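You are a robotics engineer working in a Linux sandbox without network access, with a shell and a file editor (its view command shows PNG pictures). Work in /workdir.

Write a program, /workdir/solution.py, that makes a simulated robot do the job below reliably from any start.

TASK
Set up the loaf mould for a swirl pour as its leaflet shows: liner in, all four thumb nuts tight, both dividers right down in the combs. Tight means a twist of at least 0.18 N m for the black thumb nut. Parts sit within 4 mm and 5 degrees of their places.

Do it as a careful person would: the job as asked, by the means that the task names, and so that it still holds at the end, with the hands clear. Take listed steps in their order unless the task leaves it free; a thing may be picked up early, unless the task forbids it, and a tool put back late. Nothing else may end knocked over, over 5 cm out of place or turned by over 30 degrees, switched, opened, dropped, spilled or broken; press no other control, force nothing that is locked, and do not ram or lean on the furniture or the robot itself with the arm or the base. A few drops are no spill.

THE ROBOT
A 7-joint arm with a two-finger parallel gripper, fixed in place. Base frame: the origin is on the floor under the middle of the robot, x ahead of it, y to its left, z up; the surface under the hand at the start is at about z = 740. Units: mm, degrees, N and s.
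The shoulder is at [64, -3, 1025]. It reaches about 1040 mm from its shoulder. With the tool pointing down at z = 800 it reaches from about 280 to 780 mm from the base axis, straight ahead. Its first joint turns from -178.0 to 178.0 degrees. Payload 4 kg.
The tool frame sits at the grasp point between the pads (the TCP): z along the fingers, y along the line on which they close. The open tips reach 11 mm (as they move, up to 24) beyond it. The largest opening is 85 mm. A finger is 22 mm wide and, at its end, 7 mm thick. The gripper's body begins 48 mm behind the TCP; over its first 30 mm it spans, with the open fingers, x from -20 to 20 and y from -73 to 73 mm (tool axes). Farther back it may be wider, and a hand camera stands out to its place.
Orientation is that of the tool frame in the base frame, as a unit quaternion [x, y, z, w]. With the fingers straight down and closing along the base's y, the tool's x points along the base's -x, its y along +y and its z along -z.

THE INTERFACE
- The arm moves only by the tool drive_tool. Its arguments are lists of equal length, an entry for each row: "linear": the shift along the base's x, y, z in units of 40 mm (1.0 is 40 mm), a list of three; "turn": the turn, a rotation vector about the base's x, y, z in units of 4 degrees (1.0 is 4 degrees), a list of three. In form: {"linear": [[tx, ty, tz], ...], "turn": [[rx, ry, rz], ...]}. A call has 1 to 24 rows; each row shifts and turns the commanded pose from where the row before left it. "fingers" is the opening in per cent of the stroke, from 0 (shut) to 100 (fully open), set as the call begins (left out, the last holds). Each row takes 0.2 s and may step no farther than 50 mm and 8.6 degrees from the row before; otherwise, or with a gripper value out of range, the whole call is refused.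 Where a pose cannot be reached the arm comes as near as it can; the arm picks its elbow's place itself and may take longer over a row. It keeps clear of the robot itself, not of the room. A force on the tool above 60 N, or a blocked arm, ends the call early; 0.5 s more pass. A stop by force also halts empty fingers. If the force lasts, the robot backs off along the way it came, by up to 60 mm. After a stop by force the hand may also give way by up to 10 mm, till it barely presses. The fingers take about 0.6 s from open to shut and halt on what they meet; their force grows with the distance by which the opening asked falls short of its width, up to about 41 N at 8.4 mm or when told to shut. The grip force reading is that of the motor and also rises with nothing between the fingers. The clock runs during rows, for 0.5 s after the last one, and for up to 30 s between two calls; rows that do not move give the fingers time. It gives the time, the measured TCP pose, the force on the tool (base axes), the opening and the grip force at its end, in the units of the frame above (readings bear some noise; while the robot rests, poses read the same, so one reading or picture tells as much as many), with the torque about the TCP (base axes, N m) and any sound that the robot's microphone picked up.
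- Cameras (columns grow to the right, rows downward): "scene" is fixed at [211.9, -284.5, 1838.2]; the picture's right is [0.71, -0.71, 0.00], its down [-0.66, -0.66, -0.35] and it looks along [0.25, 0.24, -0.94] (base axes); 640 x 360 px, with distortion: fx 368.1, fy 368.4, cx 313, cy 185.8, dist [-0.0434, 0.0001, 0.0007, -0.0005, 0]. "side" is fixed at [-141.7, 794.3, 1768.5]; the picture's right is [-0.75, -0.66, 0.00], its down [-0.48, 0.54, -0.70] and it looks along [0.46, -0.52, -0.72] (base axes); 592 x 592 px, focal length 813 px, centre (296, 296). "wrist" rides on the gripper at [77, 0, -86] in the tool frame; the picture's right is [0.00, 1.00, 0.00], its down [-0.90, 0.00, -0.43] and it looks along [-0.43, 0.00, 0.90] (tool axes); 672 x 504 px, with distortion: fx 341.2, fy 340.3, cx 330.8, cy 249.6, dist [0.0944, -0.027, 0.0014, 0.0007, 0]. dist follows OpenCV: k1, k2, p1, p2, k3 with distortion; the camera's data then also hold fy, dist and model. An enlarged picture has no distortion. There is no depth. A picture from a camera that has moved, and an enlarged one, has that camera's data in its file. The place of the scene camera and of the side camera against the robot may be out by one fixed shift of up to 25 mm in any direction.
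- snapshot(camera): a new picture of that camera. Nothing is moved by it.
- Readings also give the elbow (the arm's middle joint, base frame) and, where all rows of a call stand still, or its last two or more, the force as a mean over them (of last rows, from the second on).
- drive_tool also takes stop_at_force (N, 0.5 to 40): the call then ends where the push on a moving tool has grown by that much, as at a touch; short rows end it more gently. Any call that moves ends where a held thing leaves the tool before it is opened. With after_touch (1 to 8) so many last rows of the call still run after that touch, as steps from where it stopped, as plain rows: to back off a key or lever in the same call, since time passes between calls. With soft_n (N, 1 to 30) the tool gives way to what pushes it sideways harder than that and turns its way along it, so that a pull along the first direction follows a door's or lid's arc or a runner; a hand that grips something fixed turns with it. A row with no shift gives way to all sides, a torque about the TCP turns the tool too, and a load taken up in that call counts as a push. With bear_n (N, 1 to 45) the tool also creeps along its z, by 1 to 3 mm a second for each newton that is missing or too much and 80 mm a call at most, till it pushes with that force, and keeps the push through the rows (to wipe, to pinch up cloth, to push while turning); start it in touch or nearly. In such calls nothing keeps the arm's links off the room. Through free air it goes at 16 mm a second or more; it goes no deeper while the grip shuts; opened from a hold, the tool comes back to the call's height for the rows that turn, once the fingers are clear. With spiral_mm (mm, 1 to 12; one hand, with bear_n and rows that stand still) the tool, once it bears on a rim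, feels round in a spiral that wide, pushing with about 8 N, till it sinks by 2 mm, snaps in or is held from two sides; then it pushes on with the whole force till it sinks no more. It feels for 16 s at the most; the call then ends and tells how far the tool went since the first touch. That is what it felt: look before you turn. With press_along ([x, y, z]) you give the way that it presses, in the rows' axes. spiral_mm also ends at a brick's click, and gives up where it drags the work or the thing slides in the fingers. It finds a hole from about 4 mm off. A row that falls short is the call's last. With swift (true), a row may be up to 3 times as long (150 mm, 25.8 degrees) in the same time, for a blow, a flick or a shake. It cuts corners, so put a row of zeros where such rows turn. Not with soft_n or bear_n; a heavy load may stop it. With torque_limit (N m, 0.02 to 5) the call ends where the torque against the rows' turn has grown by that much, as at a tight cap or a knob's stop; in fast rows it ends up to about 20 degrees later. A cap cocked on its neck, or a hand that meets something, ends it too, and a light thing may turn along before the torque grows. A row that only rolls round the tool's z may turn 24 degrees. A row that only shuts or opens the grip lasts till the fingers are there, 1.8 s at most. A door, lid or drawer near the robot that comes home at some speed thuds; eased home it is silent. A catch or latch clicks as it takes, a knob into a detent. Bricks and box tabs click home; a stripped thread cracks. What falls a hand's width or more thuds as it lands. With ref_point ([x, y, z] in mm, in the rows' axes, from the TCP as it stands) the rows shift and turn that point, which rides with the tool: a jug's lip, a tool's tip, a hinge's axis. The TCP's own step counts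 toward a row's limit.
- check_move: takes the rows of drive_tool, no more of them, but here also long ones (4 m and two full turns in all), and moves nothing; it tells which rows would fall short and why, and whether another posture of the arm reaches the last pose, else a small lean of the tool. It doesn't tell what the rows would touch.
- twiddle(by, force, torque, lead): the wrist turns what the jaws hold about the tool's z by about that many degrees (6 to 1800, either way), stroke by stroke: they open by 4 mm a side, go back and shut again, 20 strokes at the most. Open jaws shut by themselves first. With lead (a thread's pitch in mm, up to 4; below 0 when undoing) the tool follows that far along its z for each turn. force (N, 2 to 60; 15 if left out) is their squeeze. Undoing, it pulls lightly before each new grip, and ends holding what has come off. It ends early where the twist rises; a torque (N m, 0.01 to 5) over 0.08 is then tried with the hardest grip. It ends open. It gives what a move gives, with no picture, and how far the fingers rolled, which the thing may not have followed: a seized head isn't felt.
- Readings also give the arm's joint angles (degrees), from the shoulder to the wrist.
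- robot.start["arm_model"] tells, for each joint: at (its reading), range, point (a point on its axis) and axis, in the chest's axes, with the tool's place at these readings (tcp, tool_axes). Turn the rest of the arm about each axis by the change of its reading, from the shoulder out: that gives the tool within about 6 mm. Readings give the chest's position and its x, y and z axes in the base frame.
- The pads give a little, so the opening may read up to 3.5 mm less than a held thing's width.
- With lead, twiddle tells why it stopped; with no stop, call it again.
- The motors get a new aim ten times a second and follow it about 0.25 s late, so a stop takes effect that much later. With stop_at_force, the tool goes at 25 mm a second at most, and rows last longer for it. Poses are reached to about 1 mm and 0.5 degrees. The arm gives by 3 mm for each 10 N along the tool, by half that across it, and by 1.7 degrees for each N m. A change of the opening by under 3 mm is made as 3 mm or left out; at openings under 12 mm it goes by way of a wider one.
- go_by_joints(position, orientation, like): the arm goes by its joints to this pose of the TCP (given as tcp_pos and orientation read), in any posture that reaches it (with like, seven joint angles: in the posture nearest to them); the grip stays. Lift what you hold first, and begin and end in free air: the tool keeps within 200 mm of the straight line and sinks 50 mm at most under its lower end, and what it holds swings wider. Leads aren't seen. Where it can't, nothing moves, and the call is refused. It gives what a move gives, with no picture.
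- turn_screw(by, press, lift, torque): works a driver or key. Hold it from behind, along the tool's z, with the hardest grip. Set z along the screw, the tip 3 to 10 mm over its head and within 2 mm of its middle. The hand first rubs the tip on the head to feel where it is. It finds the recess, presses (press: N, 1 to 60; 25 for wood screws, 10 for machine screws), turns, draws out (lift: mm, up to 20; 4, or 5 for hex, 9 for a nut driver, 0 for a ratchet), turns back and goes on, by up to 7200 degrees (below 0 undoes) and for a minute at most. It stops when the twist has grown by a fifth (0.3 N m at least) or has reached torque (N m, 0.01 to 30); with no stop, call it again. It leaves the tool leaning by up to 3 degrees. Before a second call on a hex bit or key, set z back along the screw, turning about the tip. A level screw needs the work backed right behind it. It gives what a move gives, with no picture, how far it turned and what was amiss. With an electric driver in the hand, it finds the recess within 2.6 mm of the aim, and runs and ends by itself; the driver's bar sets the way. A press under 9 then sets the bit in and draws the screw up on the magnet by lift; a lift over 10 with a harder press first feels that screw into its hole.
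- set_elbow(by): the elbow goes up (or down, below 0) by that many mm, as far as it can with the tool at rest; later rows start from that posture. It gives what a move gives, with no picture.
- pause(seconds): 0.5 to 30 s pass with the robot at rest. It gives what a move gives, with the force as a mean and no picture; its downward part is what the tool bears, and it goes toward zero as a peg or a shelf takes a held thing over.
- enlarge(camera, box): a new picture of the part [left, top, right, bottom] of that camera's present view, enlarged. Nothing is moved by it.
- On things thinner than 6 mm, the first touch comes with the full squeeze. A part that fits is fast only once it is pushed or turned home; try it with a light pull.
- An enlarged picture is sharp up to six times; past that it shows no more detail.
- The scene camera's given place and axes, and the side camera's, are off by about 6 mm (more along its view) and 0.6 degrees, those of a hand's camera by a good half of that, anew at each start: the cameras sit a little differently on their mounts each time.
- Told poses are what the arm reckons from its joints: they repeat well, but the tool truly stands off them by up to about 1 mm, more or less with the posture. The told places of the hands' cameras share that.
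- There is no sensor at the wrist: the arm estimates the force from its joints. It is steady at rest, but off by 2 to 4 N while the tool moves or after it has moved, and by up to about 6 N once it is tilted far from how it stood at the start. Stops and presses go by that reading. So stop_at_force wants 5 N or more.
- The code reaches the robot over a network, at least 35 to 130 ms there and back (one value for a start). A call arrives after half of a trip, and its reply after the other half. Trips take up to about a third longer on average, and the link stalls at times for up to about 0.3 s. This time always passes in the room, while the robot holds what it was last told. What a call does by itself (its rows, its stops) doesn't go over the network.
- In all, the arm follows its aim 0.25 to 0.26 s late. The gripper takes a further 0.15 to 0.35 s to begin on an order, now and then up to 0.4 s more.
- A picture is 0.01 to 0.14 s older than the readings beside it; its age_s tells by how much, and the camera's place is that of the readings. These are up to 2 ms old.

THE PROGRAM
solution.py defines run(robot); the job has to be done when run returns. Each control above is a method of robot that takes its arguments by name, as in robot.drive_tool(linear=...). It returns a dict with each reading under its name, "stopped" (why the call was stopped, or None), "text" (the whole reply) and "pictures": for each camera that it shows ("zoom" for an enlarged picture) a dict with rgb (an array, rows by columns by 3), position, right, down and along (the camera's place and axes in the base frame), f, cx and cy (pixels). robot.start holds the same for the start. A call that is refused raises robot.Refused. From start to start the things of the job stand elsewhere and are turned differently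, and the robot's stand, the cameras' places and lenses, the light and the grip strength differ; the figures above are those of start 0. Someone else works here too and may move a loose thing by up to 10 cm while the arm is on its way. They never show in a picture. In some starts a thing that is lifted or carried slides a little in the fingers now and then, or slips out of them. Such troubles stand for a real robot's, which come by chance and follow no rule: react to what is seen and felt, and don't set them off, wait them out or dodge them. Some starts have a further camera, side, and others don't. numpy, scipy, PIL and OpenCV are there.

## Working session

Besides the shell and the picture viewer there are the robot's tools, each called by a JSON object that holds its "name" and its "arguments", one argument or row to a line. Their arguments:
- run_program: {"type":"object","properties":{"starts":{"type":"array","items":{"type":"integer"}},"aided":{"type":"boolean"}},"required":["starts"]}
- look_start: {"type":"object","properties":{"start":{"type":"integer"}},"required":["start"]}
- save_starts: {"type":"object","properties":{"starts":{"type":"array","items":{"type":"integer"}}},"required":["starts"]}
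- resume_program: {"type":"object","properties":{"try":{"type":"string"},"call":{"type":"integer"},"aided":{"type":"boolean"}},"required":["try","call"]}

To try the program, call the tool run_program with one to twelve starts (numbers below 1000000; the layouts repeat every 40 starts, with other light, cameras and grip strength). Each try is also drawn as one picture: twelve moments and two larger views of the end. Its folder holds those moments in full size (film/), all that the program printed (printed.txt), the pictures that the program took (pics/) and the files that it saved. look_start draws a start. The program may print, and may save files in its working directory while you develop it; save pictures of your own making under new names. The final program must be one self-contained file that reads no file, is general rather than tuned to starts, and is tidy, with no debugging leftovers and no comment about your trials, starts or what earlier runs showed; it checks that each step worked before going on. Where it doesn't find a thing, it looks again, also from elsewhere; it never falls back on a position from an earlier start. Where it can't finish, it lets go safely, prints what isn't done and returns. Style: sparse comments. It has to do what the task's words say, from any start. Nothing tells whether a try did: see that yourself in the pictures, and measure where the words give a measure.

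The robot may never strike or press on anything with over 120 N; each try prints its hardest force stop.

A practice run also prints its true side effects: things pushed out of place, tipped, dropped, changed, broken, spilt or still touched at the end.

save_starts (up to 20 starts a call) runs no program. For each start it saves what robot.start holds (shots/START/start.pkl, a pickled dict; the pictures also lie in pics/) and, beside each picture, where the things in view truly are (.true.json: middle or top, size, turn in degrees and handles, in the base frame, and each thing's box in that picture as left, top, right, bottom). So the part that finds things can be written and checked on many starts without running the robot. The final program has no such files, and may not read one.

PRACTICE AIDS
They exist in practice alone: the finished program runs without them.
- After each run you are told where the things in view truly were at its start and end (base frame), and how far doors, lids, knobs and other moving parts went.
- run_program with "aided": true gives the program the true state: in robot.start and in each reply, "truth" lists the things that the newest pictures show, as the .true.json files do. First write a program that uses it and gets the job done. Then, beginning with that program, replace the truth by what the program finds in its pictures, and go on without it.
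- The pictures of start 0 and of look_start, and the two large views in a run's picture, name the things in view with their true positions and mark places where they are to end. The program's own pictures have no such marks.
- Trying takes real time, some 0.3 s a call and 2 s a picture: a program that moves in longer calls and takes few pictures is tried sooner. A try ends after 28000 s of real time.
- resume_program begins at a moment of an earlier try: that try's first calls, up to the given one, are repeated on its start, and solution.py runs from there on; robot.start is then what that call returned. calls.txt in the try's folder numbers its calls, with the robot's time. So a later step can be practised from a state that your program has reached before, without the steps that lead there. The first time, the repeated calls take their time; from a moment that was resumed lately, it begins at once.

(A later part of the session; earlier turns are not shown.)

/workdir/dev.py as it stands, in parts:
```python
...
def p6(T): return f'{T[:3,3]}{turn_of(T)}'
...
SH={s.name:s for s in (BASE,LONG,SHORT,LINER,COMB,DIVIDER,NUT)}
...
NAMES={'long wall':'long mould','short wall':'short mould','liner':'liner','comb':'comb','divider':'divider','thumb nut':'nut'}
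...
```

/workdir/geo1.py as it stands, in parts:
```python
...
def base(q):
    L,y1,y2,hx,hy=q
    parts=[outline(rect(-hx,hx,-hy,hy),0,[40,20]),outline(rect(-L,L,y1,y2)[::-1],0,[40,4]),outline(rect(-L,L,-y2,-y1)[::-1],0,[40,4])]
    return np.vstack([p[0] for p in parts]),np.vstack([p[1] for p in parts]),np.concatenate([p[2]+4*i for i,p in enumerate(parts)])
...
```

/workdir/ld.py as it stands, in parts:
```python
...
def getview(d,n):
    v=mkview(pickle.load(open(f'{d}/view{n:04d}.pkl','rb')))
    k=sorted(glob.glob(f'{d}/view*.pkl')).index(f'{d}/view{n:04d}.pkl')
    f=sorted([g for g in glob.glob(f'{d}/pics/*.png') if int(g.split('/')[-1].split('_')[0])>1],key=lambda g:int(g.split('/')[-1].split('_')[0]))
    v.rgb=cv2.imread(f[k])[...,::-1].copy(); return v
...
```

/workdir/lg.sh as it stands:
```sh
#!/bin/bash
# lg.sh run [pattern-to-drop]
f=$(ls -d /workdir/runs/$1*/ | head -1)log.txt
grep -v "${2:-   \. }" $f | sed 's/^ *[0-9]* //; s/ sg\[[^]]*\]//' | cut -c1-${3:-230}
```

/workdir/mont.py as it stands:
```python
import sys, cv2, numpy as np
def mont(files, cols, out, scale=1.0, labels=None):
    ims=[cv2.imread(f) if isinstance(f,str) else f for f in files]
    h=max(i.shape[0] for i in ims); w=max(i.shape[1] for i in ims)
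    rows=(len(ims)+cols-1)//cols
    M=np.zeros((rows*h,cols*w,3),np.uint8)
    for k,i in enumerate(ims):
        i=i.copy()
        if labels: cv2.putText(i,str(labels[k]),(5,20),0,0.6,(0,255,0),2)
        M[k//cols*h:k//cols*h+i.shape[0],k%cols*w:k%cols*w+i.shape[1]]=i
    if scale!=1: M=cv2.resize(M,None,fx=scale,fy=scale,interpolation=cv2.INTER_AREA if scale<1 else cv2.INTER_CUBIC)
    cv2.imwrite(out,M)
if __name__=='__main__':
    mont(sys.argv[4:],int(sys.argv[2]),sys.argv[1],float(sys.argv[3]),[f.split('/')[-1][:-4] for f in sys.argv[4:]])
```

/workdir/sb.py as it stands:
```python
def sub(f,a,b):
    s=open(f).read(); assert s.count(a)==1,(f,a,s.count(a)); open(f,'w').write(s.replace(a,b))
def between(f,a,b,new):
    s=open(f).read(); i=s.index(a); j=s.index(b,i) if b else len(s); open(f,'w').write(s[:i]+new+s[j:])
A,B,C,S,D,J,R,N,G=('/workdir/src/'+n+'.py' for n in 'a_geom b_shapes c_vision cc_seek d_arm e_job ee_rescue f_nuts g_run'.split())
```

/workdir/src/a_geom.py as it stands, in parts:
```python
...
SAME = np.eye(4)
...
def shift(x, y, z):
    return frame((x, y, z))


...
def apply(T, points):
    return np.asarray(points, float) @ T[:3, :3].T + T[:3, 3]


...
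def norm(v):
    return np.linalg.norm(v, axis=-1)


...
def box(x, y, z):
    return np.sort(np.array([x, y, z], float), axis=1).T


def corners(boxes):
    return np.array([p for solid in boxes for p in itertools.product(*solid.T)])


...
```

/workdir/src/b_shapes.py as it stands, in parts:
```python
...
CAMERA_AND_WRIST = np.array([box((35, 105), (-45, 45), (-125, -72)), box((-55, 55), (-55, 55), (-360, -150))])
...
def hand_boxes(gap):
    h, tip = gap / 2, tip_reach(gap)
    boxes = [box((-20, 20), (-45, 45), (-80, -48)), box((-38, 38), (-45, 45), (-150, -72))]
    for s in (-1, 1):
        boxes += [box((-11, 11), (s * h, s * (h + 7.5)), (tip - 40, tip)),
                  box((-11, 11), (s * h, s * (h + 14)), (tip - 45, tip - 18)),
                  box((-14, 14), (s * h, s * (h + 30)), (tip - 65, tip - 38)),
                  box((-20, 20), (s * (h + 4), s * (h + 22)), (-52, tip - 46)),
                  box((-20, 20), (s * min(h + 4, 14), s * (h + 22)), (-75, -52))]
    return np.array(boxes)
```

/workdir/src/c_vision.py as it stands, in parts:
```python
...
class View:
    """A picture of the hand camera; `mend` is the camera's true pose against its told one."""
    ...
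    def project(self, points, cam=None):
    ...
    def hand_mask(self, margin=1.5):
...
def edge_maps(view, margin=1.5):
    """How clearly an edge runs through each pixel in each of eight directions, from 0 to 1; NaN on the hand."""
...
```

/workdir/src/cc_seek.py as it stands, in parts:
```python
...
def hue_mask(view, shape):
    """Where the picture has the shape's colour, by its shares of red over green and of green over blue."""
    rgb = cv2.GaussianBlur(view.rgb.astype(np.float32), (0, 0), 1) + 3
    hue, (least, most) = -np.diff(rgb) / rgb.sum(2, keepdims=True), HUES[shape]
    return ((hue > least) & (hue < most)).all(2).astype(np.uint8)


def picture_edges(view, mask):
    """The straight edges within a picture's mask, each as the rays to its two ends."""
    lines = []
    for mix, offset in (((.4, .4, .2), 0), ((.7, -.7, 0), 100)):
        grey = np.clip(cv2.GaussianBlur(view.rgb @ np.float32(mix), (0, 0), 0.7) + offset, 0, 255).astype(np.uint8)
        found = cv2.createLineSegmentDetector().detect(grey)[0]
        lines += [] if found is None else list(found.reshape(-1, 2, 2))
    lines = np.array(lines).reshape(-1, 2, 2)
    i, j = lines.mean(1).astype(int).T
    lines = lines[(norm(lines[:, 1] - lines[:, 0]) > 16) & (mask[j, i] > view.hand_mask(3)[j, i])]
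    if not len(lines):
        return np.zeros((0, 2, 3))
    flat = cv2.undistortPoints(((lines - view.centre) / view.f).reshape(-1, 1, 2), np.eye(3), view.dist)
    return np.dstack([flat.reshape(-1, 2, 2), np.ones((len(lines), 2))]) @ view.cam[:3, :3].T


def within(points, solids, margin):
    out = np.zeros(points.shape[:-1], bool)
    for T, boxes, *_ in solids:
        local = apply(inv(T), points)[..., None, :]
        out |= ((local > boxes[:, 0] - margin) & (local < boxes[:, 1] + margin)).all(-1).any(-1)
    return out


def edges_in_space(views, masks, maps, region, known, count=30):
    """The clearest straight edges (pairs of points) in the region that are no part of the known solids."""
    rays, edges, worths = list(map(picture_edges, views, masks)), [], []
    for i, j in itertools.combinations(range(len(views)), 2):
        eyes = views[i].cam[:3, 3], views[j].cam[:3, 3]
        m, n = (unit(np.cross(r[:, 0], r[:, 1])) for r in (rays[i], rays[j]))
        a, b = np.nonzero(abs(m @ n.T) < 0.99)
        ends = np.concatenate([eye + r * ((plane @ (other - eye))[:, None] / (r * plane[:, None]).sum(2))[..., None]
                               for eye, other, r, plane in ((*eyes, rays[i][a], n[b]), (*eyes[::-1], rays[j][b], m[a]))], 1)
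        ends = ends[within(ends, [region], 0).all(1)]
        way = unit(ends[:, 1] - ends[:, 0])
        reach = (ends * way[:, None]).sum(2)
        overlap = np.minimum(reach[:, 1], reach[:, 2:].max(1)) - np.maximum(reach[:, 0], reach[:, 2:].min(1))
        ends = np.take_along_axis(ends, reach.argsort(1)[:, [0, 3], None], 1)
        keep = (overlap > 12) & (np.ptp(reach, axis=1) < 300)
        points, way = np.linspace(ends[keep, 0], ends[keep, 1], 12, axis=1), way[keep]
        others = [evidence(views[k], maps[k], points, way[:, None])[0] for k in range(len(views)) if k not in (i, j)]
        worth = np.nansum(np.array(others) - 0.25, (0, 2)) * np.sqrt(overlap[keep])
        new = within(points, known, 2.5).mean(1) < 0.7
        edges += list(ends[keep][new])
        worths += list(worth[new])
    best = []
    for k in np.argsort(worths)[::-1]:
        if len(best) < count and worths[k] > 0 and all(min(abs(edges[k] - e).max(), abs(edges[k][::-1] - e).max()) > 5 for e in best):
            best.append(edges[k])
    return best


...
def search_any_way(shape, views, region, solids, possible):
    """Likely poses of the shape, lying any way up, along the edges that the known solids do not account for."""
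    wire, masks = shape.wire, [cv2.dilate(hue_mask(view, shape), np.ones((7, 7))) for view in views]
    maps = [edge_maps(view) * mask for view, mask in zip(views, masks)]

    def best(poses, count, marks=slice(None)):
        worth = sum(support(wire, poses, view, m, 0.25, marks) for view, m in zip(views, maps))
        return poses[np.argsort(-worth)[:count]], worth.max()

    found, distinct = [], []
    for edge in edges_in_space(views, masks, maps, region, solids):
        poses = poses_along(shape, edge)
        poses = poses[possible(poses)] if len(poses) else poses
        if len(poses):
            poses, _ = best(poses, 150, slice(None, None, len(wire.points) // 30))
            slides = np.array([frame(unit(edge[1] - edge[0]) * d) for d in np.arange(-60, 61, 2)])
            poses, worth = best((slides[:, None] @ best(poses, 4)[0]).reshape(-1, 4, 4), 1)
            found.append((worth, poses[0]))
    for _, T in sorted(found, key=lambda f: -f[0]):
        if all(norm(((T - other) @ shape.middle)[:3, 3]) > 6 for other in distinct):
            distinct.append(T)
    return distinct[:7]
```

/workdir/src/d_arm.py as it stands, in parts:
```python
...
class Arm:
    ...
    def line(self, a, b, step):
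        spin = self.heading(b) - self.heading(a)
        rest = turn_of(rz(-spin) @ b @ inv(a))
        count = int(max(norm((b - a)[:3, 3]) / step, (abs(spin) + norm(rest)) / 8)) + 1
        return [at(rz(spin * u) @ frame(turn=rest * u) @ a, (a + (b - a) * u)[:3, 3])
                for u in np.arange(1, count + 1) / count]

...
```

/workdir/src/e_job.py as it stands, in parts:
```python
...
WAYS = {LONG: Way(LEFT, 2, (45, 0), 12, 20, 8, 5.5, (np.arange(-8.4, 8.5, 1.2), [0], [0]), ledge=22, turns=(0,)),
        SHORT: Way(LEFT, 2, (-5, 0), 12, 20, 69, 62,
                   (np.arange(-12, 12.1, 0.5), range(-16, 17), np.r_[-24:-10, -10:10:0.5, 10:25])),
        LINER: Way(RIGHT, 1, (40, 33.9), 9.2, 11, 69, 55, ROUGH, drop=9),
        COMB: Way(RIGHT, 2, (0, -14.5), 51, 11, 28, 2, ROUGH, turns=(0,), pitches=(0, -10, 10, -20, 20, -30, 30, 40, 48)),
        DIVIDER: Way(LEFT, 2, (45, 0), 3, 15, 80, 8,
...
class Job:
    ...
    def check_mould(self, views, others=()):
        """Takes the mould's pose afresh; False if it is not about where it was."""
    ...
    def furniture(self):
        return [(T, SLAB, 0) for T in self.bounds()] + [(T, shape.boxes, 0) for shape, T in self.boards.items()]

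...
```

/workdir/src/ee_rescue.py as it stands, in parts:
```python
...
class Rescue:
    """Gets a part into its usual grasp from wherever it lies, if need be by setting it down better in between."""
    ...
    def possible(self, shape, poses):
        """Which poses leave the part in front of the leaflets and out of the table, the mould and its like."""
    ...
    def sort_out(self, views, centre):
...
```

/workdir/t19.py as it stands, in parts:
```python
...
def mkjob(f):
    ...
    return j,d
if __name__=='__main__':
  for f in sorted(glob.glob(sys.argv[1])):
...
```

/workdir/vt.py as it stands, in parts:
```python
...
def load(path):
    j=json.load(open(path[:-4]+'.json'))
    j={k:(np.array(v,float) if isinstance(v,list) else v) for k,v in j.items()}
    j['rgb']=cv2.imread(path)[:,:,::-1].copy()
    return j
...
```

```bash
cd /workdir && cat > t20.py <<'E'
exec(open('/workdir/ld.py').read())
from mont import mont
ims=[]
for T,gap,q in pickle.load(open('runs/036_start0/hand.pkl','rb')):
    v=View(q,gap,SAME); im=cv2.resize(v.rgb[...,::-1],None,fx=1.4,fy=1.4,interpolation=cv2.INTER_CUBIC)
    P=lambda p: tuple(np.rint((v.project(apply(T,p))+.5)*1.4-.5).astype(int).tolist())
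    for b in np.concatenate([hand_boxes(gap),CAMERA_AND_WRIST]):
        c=corners([b])
        for i in range(8):
            for k in (1,2,4):
                if not i&k: cv2.line(im,P(c[i]),P(c[i|k]),(0,255,0),1,cv2.LINE_AA)
    ims.append(im)
mont(ims,2,'v/b.jpg')
E
python3 t20.py
```

```text
(no output)
```

View /workdir/v/b.jpg

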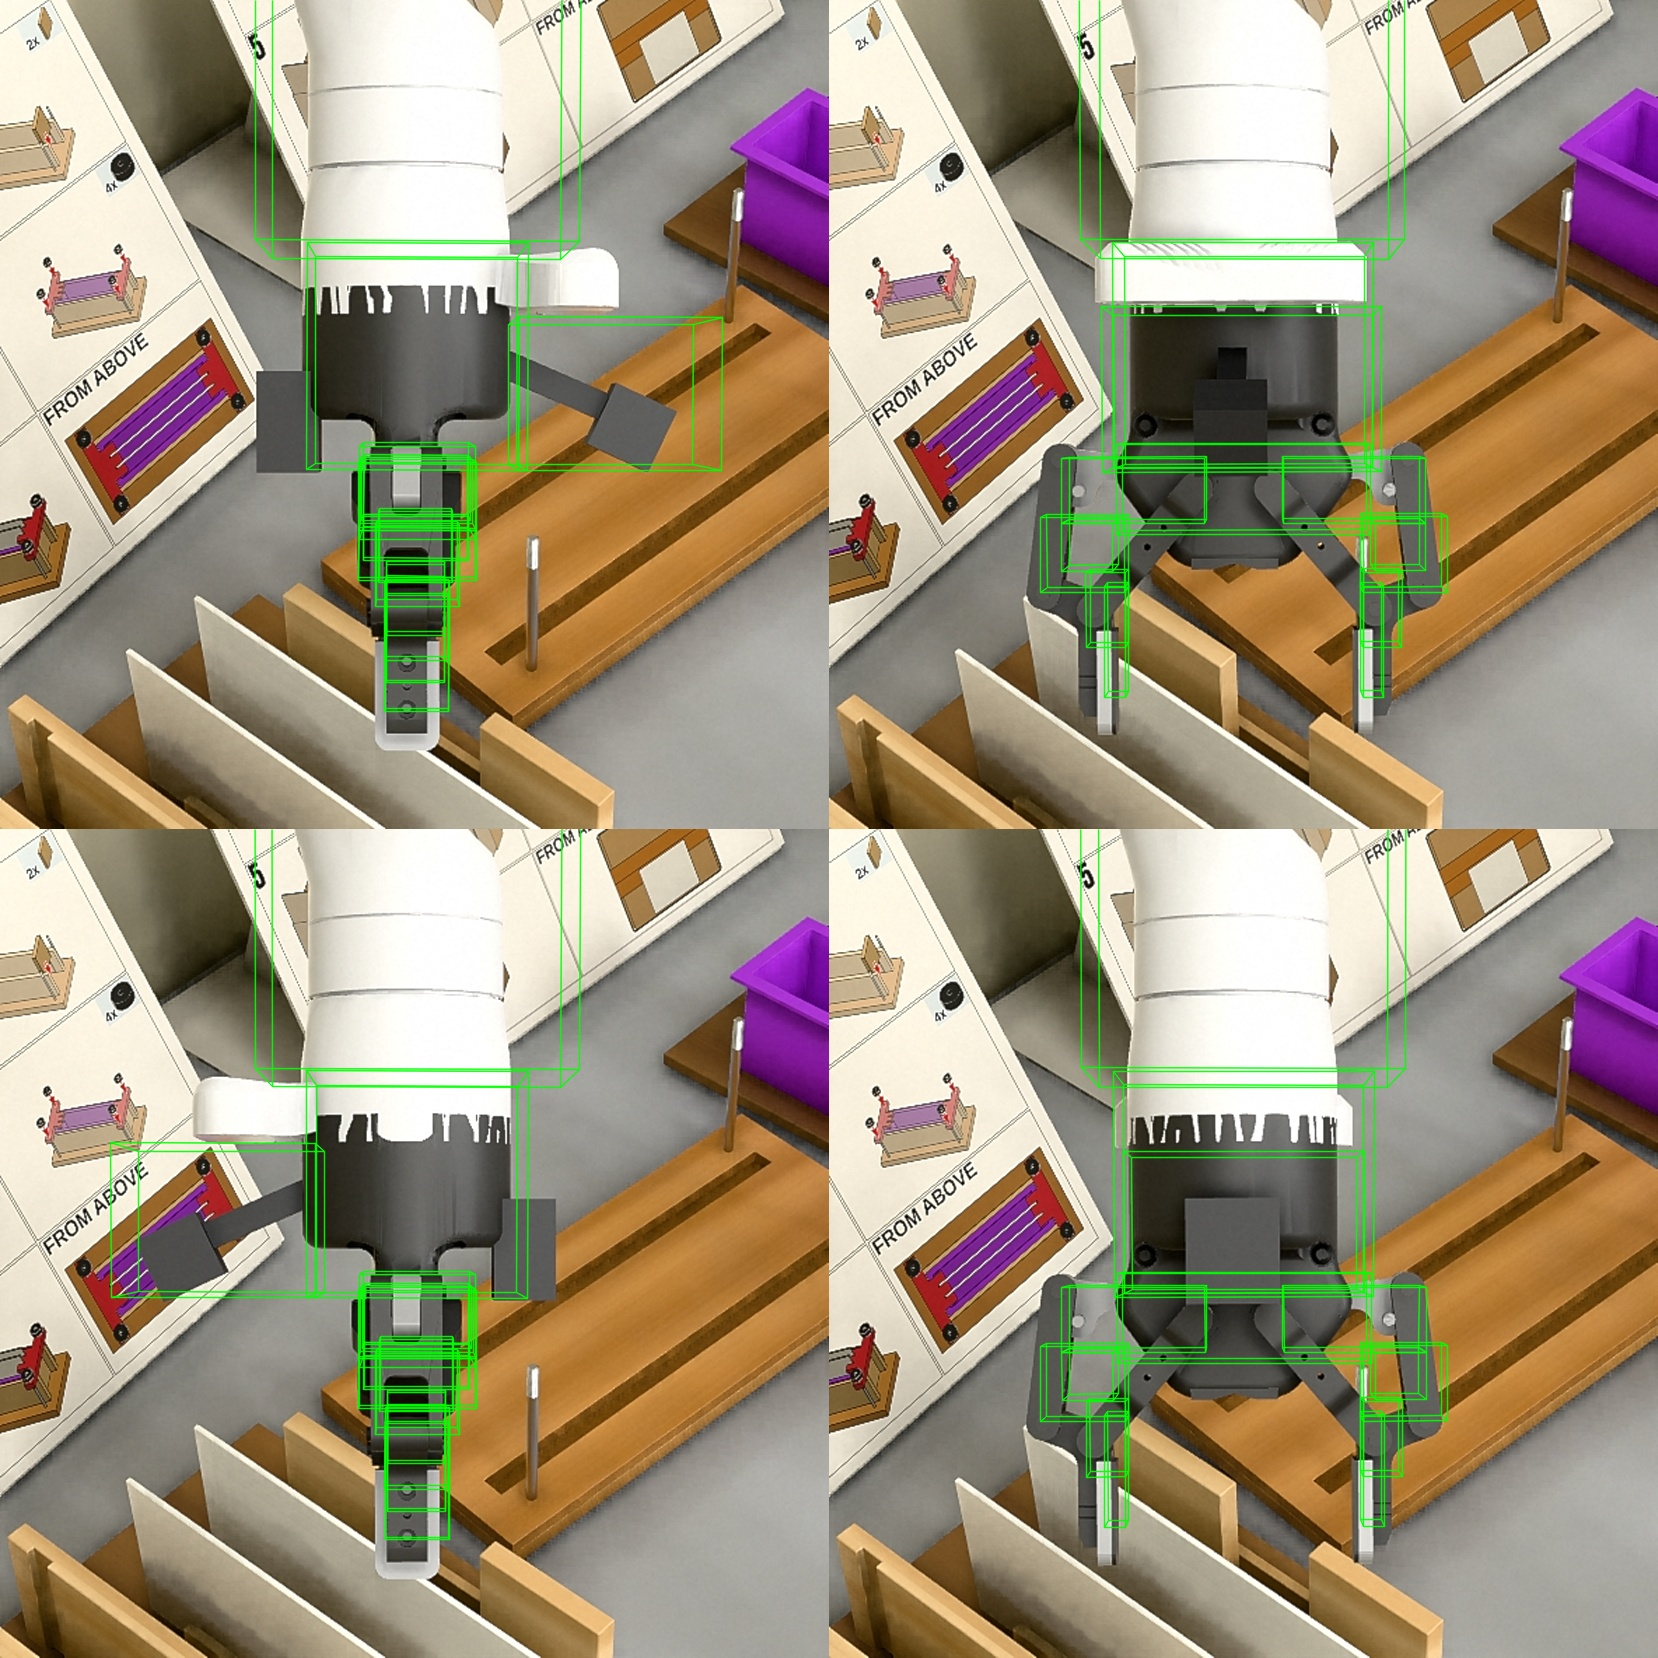

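```bash
cd /workdir && sed -i 's/CAMERA_AND_WRIST/HOUSINGS/g' src/*.py && python3 - <<'E'
from sb import *
sub(B,"HOUSINGS = np.array([box((35, 105), (-45, 45), (-125, -72)), box((-55, 55), (-55, 55), (-360, -150))])",
"""HOUSINGS = np.array([box((-56, 99), (-18, 18), (-130, -82)), box((-14, 14), (-70, 70), (-95, -55)),
                     box((30, 77), (-47, 47), (-167, -140)), box((-55, 55), (-55, 55), (-360, -215))])""")
sub(B,"boxes = [box((-20, 20), (-45, 45), (-80, -48)), box((-38, 38), (-45, 45), (-150, -72))]","boxes = [box((-20, 20), (-45, 45), (-102, -48)), box((-39, 39), (-39, 39), (-215, -101))]")
E
cat ld.py; export OMP_NUM_THREADS=1 OPENBLAS_NUM_THREADS=1; python3 t19.py 'runs/034_start110/drop0[45][15][58].pkl' | cut -c1-190
```

```text
import pickle,glob,time
for f in sorted(glob.glob('/workdir/src/[a-z]*_*.py')): exec(compile(open(f).read(),f,'exec'))
np.set_printoptions(precision=2,suppress=True,linewidth=200)
from mont import mont
def pz(T): return f'[{T[0,3]:.2f} {T[1,3]:.2f} {T[2,3]:.2f} y{yaw_of(T):.2f} t{tilt_of(T):.2f}]'
def logviews(s):
    log,T=pickle.load(open(f'/workdir/runs/005_start{s}/log.pkl','rb'))
    x=pickle.load(open(f'/workdir/v/cal{s}.pkl','rb'))
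    return {t:View(p,85,frame(x[6:9],x[9:12])) for t,st,p in log},T
def mkview(d):
    v=View.__new__(View); v.__dict__.update(d); return v
def shrink(v,k):
    w=mkview(v.__dict__); w.rgb=cv2.resize(v.rgb,None,fx=k,fy=k,interpolation=cv2.INTER_AREA); w.f=v.f*k; w.centre=(v.centre+.5)*k-.5; return w
def crop(fit,k=0,size=150,S=300):
    view,pts,pix,nor=fit.marks[k]
    c=view.project(apply(fit.T,(0,0,-6))); r=norm(view.project(apply(fit.T,(0,0,-6))+22*view.cam[:3,0])-c); sc=S/(2*r)
    M=np.float32([[sc,0,S/2-sc*c[0]],[0,sc,S/2-sc*c[1]]])
    im=cv2.warpAffine(view.rgb[...,::-1].copy(),M,(S,S),flags=cv2.INTER_CUBIC)
    q=view.project(apply(fit.T,pts)); e=((q-pix)*nor).sum(1)
    for a,x in zip(q,e): cv2.circle(im,tuple(np.rint(((a-c)*sc+S/2)*16).astype(int).tolist()),24,(0,255,0) if abs(x)<.8 else (0,0,255),-1,cv2.LINE_AA,4)
    return im
import re,json,os
def getview(d,n):
    v=mkview(pickle.load(open(f'{d}/view{n:04d}.pkl','rb')))
    k=sorted(glob.glob(f'{d}/view*.pkl')).index(f'{d}/view{n:04d}.pkl')
    f=sorted([g for g in glob.glob(f'{d}/pics/*.png') if int(g.split('/')[-1].split('_')[0])>1],key=lambda g:int(g.split('/')[-1].split('_')[0]))
    v.rgb=cv2.imread(f[k])[...,::-1].copy(); return v
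def sizes(pat='runs/02[78]_*'):
    for d in sorted(glob.glob(pat)):
        for l in open(d+'/log.txt'):
            m=re.search(r'#(\d+) size (.*) grip \[(.*?)\]\[(.*?)\].*TRUTH \[(.*?)\] tilt (\d+)',l)
            if m: yield d,int(m[1]),m[2],np.array(m[3].split(),float),np.array(m[4].split(),float),np.array(m[5].split(),float),int(m[6])
===== 110/drop0458 short wall
    1 #0 grasps 2684
    1 #0   mould [-0.02  0.   -0.03][-0. -0.  0.] 0.76/1177
    2 #0      no short wall 54 0.72/245 hue 0.80 [494.56  29.43 784.29][ 122.31 -132.04    0.25] 
    3 #0      no short wall 14 0.64/102 hue 0.92 [413.93  26.71 782.64][129.42 122.45   4.12] 
    3 #0      no short wall 10 0.70/53 hue 1.00 [409.37 -68.62 783.5 ][-3.57 -2.87 86.73] 
    5 #0   stock divider 258 0.99/527 hue 0.86 [486.9  207.81 800.32][ -0.51  -6.67 172.87] TRUTH [-1.1 -0.4  0.6] tilt 5/4.4 yaw -7.0
    5 #0   stock divider 212 0.96/457 hue 0.92 [492.67 257.61 800.46][  0.15   3.29 172.94] TRUTH [-0.4  0.6  0.5] tilt 2/2.2 yaw -7.0
    7 #0   stock short wall 232 0.94/522 hue 1.00 [394.35 138.69 759.45][114.62  -7.35  -4.05] TRUTH [0.7 0.8 0.3] tilt 116/114.8 yaw 83.0
    7 #0   spots
   23 #0   plan 22 of 2684 rests 216 best 394 usual False 6.9+9.9 w74.0 slant 5 [  0.    13.98 -16.33][ 46.72 -46.72  80.93]
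===== 110/drop0515 short wall
   24 #0 grasps 2684
   24 #0   mould [ 0.01 -0.    0.02][0. 0. 0.] 0.79/1694
   26 #0      no short wall 23 0.94/52 hue 0.50 [ 405.   -159.    783.99][-2.97 -4.04 87.9 ] 
   26 #0      no short wall 20 0.75/83 hue 0.78 [411.05 -45.86 783.48][-3.96 -2.85 87.64] 
   26 #0      no short wall 14 0.66/85 hue 0.83 [414.89  28.29 786.26][-2.92 -3.56 88.25] 
   28 #0   stock divider 232 0.98/479 hue 0.89 [486.93 207.55 800.77][ -0.55  -6.56 172.92] TRUTH [-0.1  0.5  0.3] tilt 5/4.4 yaw -7.0
   28 #0   stock divider 212 0.93/489 hue 0.86 [492.73 257.54 800.87][  0.     3.01 173.  ] TRUTH [-0.3  0.5  0.1] tilt 2/2.0 yaw -7.0
   30 #0   spots
```

```bash
cd /workdir && cat > t21.py <<'E'
import sys
exec(open('/workdir/t19.py').read().split("if __name__")[0])
f=sys.argv[1]; j,d=mkjob(f); shape=SH[d['shape']]; views=[getview(os.path.dirname(f),n) for n in d['views']]
r=Rescue(j,shape,d['place']); draw=lambda *a:0; j.check_mould(views); r.sort_out(views,d['c'])
masks=[cv2.dilate(hue_mask(v,shape),np.ones((7,7))) for v in views]; maps=[edge_maps(v)*m for v,m in zip(views,masks)]
region = shift(*d['c'], j.top - 20), np.array([box((-260, 260), (-330, 330), (-4, 300))])
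solids=r.solids()+j.furniture()[3:]
E=edges_in_space(views,masks,maps,region,solids,60)
for k,e in enumerate(E): print(k,e.round().ravel(),round(norm(e[1]-e[0])))
for T in search_any_way(shape,views,region,solids,lambda p:r.possible(shape,p)): print(p6(T@shape.middle))
ims=[]
for v in views:
    im=v.rgb[...,::-1].copy()
    for k,e in enumerate(E): a,b=v.project(e).astype(int).tolist(); cv2.line(im,a,b,(0,255,0) if k<30 else (255,0,0),1)
    ims.append(im)
mont(ims,3,'v/b.jpg',.9)
E
export OMP_NUM_THREADS=1 OPENBLAS_NUM_THREADS=1; python3 t21.py runs/034_start110/drop0515.pkl | tail -67 | awk 'NR<=36||NR>60'
```

```text
    1 #0   mould [ 0.01 -0.    0.02][0. 0. 0.] 0.79/1694
    2 #0      no short wall 23 0.94/52 hue 0.50 [ 405.   -159.    783.99][-2.97 -4.04 87.9 ] 
    2 #0      no short wall 20 0.75/83 hue 0.78 [411.05 -45.86 783.48][-3.96 -2.85 87.64] 
    3 #0      no short wall 14 0.66/85 hue 0.83 [414.89  28.29 786.26][-2.92 -3.56 88.25] 
    4 #0   stock divider 232 0.98/479 hue 0.89 [486.93 207.55 800.77][ -0.55  -6.56 172.92] TRUTH [-0.1  0.5  0.3] tilt 5/4.4 yaw -7.0
    4 #0   stock divider 212 0.93/489 hue 0.86 [492.73 257.54 800.87][  0.     3.01 173.  ] TRUTH [-0.3  0.5  0.1] tilt 2/2.0 yaw -7.0
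    6 #0   spots
0 [595. 189. 856. 377. 216. 855.] 220
1 [399. 321. 782. 596. 297. 783.] 199
2 [602. 346. 778. 407. 370. 777.] 196
3 [593. 286. 800. 415. 307. 800.] 180
4 [579. 192. 854. 376. 217. 853.] 205
5 [587. 158. 771. 371. 184. 770.] 217
6 [602. 245. 854. 384. 272. 853.] 220
7 [384. 324. 777. 620. 295. 779.] 238
8 [398. 307. 801. 580. 285. 801.] 184
9 [600. 346. 772. 405. 370. 772.] 196
10 [412. 369. 778. 602. 345. 779.] 191
11 [402. 355. 795. 599. 331. 796.] 198
12 [377. 216. 856. 621. 186. 856.] 246
13 [595. 345. 781. 404. 368. 781.] 192
14 [597. 327. 772. 403. 350. 772.] 195
15 [585. 139. 772. 438. 157. 771.] 148
16 [384. 311. 795. 610. 284. 796.] 227
17 [580. 247. 855. 382. 270. 856.] 199
18 [645. 367. 740. 351. 403. 740.] 296
19 [605. 283. 804. 384. 310. 802.] 223
20 [407. 351. 771. 603. 327. 771.] 197
21 [597. 281. 825. 426. 302. 824.] 172
22 [406. 321. 778. 596. 298. 780.] 192
23 [625. 350. 767. 353. 384. 766.] 275
24 [573. 189. 860. 376. 213. 859.] 198
25 [612. 295. 782. 410. 319. 782.] 204
26 [427. 318. 832. 595. 297. 833.] 169
27 [411. 369. 776. 657. 339. 777.] 248
28 [588. 255. 843. 384. 280. 842.] 205
53 [355. 110. 749. 425. 101. 751.] 71
54 [652. 324. 795. 417. 353. 795.] 237
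55 [410.  97. 816. 402. -49. 818.] 146
56 [404. 369. 778. 657. 338. 778.] 254
57 [596. 297. 781. 412. 317. 787.] 185
58 [398. 304. 808. 577. 283. 808.] 180
59 [606. 159. 771. 326. 193. 770.] 282
```

View /workdir/v/b.jpg

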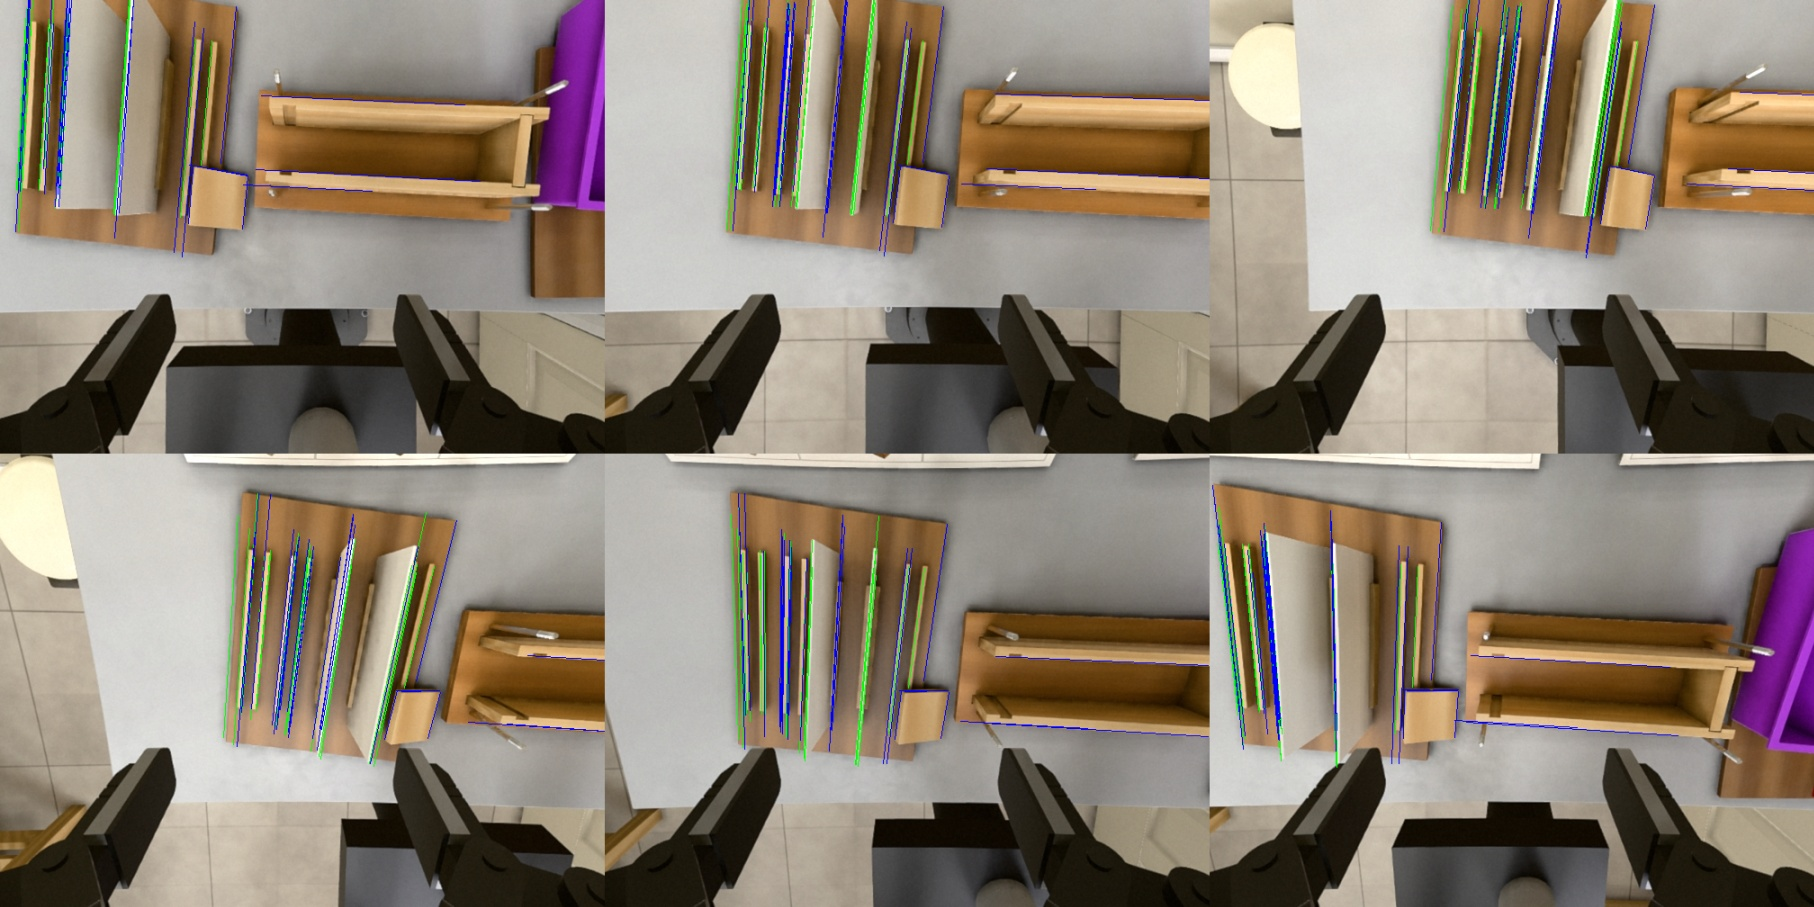

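```bash
cd /workdir && cat > t22.py <<'E'
# offline stock only: found / missed / false against the truth
import sys,io
exec(open('/workdir/t19.py').read().split("if __name__")[0])
log=lambda *a:0; draw=lambda *a:0
Rescue.__init__=lambda s,j,shape,place: s.__dict__.update(job=j,arm=j.arm,shape=shape,spots=[])
fs=sorted(sum([glob.glob(p) for p in sys.argv[2:]],[])); k=int(sys.argv[1])
for f in fs[k::2]:
    j,d=mkjob(f); shape=SH[d['shape']]; views=[getview(os.path.dirname(f),n) for n in d['views']]
    r=Rescue(j,shape,None); j.check_mould(views); t=time.time(); r.sort_out(views,d['c'])
    tr=d['truth']; th=tr['things'] if isinstance(tr,dict) else tr; out=''
    for s in WAYS:
        C=[np.array(x['centre']) for x in th if NAMES[s.name] in x['name']]
        known=[(j.base@T@s.middle)[:3,3] for q,T in j.placed if q is s]; got=[(T@s.middle)[:3,3] for q,T in j.loose if q is s]
        for c in C:
            if abs(c[1]-d['c'][1])<250 and not any(norm(c-g)<8 for g in known+got): out+=f' MISS{"!" if s is shape else ""} {s.name}{c}'
        for g in got:
            if not any(norm(c-g)<8 for c in C): out+=f' FALSE {s.name}{g.round()}'
    print(f[5:-4],shape.name,f'{time.time()-t:.0f}s',out,flush=True)
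E
cat > ev.sh <<'E'
export OMP_NUM_THREADS=1 OPENBLAS_NUM_THREADS=1
o=$1; shift
python3 t22.py 0 "$@" > /tmp/$o.0 2>&1 & python3 t22.py 1 "$@" > /tmp/$o.1 2>&1; wait
cat /tmp/$o.? | sort > /tmp/$o.txt; wc -l < /tmp/$o.txt; grep -E "MISS|FALSE|Error" /tmp/$o.txt | cut -c1-170
E
chmod +x ev.sh; time ./ev.sh before 'runs/032*/drop*.pkl' 'runs/034*/drop*.pkl'
```

```text
33
032_start101/drop0409 short wall 7s  MISS! short wall[453.  89. 794.]
032_start102/drop0202 long wall 25s  MISS! long wall[526. 216. 790.]
034_start110/drop0263 short wall 6s  MISS! short wall[395. 138. 760.]
034_start110/drop0307 short wall 6s  MISS! short wall[395. 138. 760.]
034_start110/drop0515 short wall 5s  MISS! short wall[395. 138. 760.]
034_start110/drop0542 short wall 5s  MISS! short wall[395. 138. 760.]
034_start110/drop0571 short wall 11s  MISS! short wall[395. 138. 760.]
real	3m21.801s
user	6m24.952s
sys	0m3.173s
```

```bash
cd /workdir && python3 - <<'E'
from sb import *
between(S,"def picture_edges(","def within(",'''def near_edges(view, solids):
    """Where the picture would show an edge of the solids."""
    mask, pairs = np.zeros(view.rgb.shape[:2], np.uint8), [(i, i + k) for i in range(8) for k in (1, 2, 4) if not i & k]
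    for T, boxes, _ in solids:
        ends = apply(T, corners(boxes)).reshape(-1, 8, 3)[:, pairs].reshape(-1, 2, 3)
        cv2.polylines(mask, np.rint(view.project(np.linspace(ends[:, 0], ends[:, 1], 9, axis=1))).astype(np.int32), False, 1, 2)
    return mask


def picture_edges(view, mask):
    """The straight edges that lie partly within a picture's mask, each as the rays to its two ends."""
    lines = []
    for mix, offset in (((.4, .4, .2), 0), ((.7, -.7, 0), 100)):
        grey = np.clip(cv2.GaussianBlur(view.rgb @ np.float32(mix), (0, 0), 0.7) + offset, 0, 255).astype(np.uint8)
        found = cv2.createLineSegmentDetector().detect(grey)[0]
        lines += [] if found is None else list(found.reshape(-1, 2, 2))
    lines = np.array(lines).reshape(-1, 2, 2)
    i, j = np.linspace(lines[:, 0], lines[:, 1], 12)[2:-2].astype(int).T
    lines = lines[(norm(lines[:, 1] - lines[:, 0]) > 16) & ((mask > view.hand_mask(3))[j, i].mean(1) > 0.3)]
    if not len(lines):
        return np.zeros((0, 2, 3))
    flat = cv2.undistortPoints(((lines - view.centre) / view.f).reshape(-1, 1, 2), np.eye(3), view.dist)
    return np.dstack([flat.reshape(-1, 2, 2), np.ones((len(lines), 2))]) @ view.cam[:3, :3].T


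''')
sub(S,"def edges_in_space(views, masks, maps, region, known, count=30):","def edges_in_space(views, masks, maps, region, known, longest, count=30):")
sub(S,"rays, edges, worths = list(map(picture_edges, views, masks)), [], []","rays = [picture_edges(view, mask > near_edges(view, known)) for view, mask in zip(views, masks)]\n    edges, worths = [], []")
sub(S,"(np.ptp(reach, axis=1) < 300)","(np.ptp(reach, axis=1) < longest)")
sub(S,"edges_in_space(views, masks, maps, region, solids):","edges_in_space(views, masks, maps, region, solids, shape.size[0] + 6):")
E
time ./ev.sh after 'runs/032*/drop*.pkl' 'runs/034*/drop*.pkl'
```

```text
33
032_start101/drop0409 short wall 15s  MISS! short wall[453.  89. 794.]
real	4m20.975s
user	8m4.682s
sys	0m3.455s
```

```bash
cd /workdir && ./lg.sh 032_start101 | awk '{n=substr($1,2)+0; if(n>=375&&n<445) print}' | sed 's/  */ /g' | cut -c1-170 | grep -v "cand\|carried\|stock div"; export OMP_NUM_THREADS=1 OPENBLAS_NUM_THREADS=1; sed -i 's/solids,60)/solids,shape.size[0]+6,60)/' t21.py; python3 t21.py runs/032_start101/drop0409.pkl | grep -v "^[0-9]* \[" | cut -c1-150
```

```text
#376 SAVE held3 376
#378 DROP short wall 2 4
#378 SLIPPED short wall
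#378 SAVE slip378 378
#409 mould [-0.14 0.16 0.11][ 0.05 -0.01 -0.02] 0.69/2061
#409 no short wall 20 0.75/79 hue 0.96 [ 422.64 -147.96 783.61][-1.91 -1.98 92.67] 
#409 no short wall 16 0.86/44 hue 1.00 [ 453.84 -161.9 785.28][-0.35 -2.27 1.76] 
#409 spots
#440 mould [ 0.3 -0.2 0.01][-0.05 -0.01 0.01] 0.69/1496
#440 no short wall 30 0.97/63 hue 0.67 [415.63 33.31 785.56][-2.21 -1.67 92.3 ] 
#440 no short wall 28 0.95/61 hue 1.00 [417.04 -13.07 785.06][-1.38 -1.35 92.17] 
#440 no short wall 25 0.98/52 hue 1.00 [418.77 -60.48 785.99][-0.42 -2.02 91.95] 
#440 stock short wall 98 0.88/259 hue 0.99 [454.22 86.62 795.21][ 2.86 -179.34 5.65] TRUTH [1.1 2.5 1.1] tilt 0/176.4 yaw 92.0
#440 spots
#440 SAVE done4 440
    1 #0   mould [ 0.01 -0.    0.07][0.01 0.   0.  ] 0.69/2061
    2 #0      no short wall 27 0.86/76 hue 0.97 [ 421.88 -146.67  785.67][-127.96  124.35   -2.25] 
    2 #0      no short wall 14 0.85/41 hue 1.00 [ 453.72 -161.26  786.06][-0.37 -2.28  1.2 ] 
    5 #0   stock divider 192 0.95/422 hue 0.86 [498.99 263.33 802.32][  0.43   6.73 172.93] TRUTH [ 0.9  0.3 -1.3] tilt 5/4.5 yaw -7.0
    5 #0   stock divider 81 0.72/376 hue 0.80 [503.42 300.34 801.48][ -0.76  -4.35 172.86] TRUTH [ 1.5 -0.5 -0.5] tilt 5/2.9 yaw -7.0
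   16 #0   spots
[454.93  45.36 830.65][58.12 76.57 61.38]
[454.67  57.39 829.59][59.97 74.22 63.72]
[455.95  60.33 846.88][   1.52 -120.35 -131.03]
[456.24  53.76 845.73][-103.1    -2.22    1.69]
[454.67  58.25 821.56][-48.3  -80.93  51.75]
[453.39 227.5  783.62][49.8  -1.82 -5.91]
[497.02 307.98 884.97][-144.91    4.21    7.15]
```

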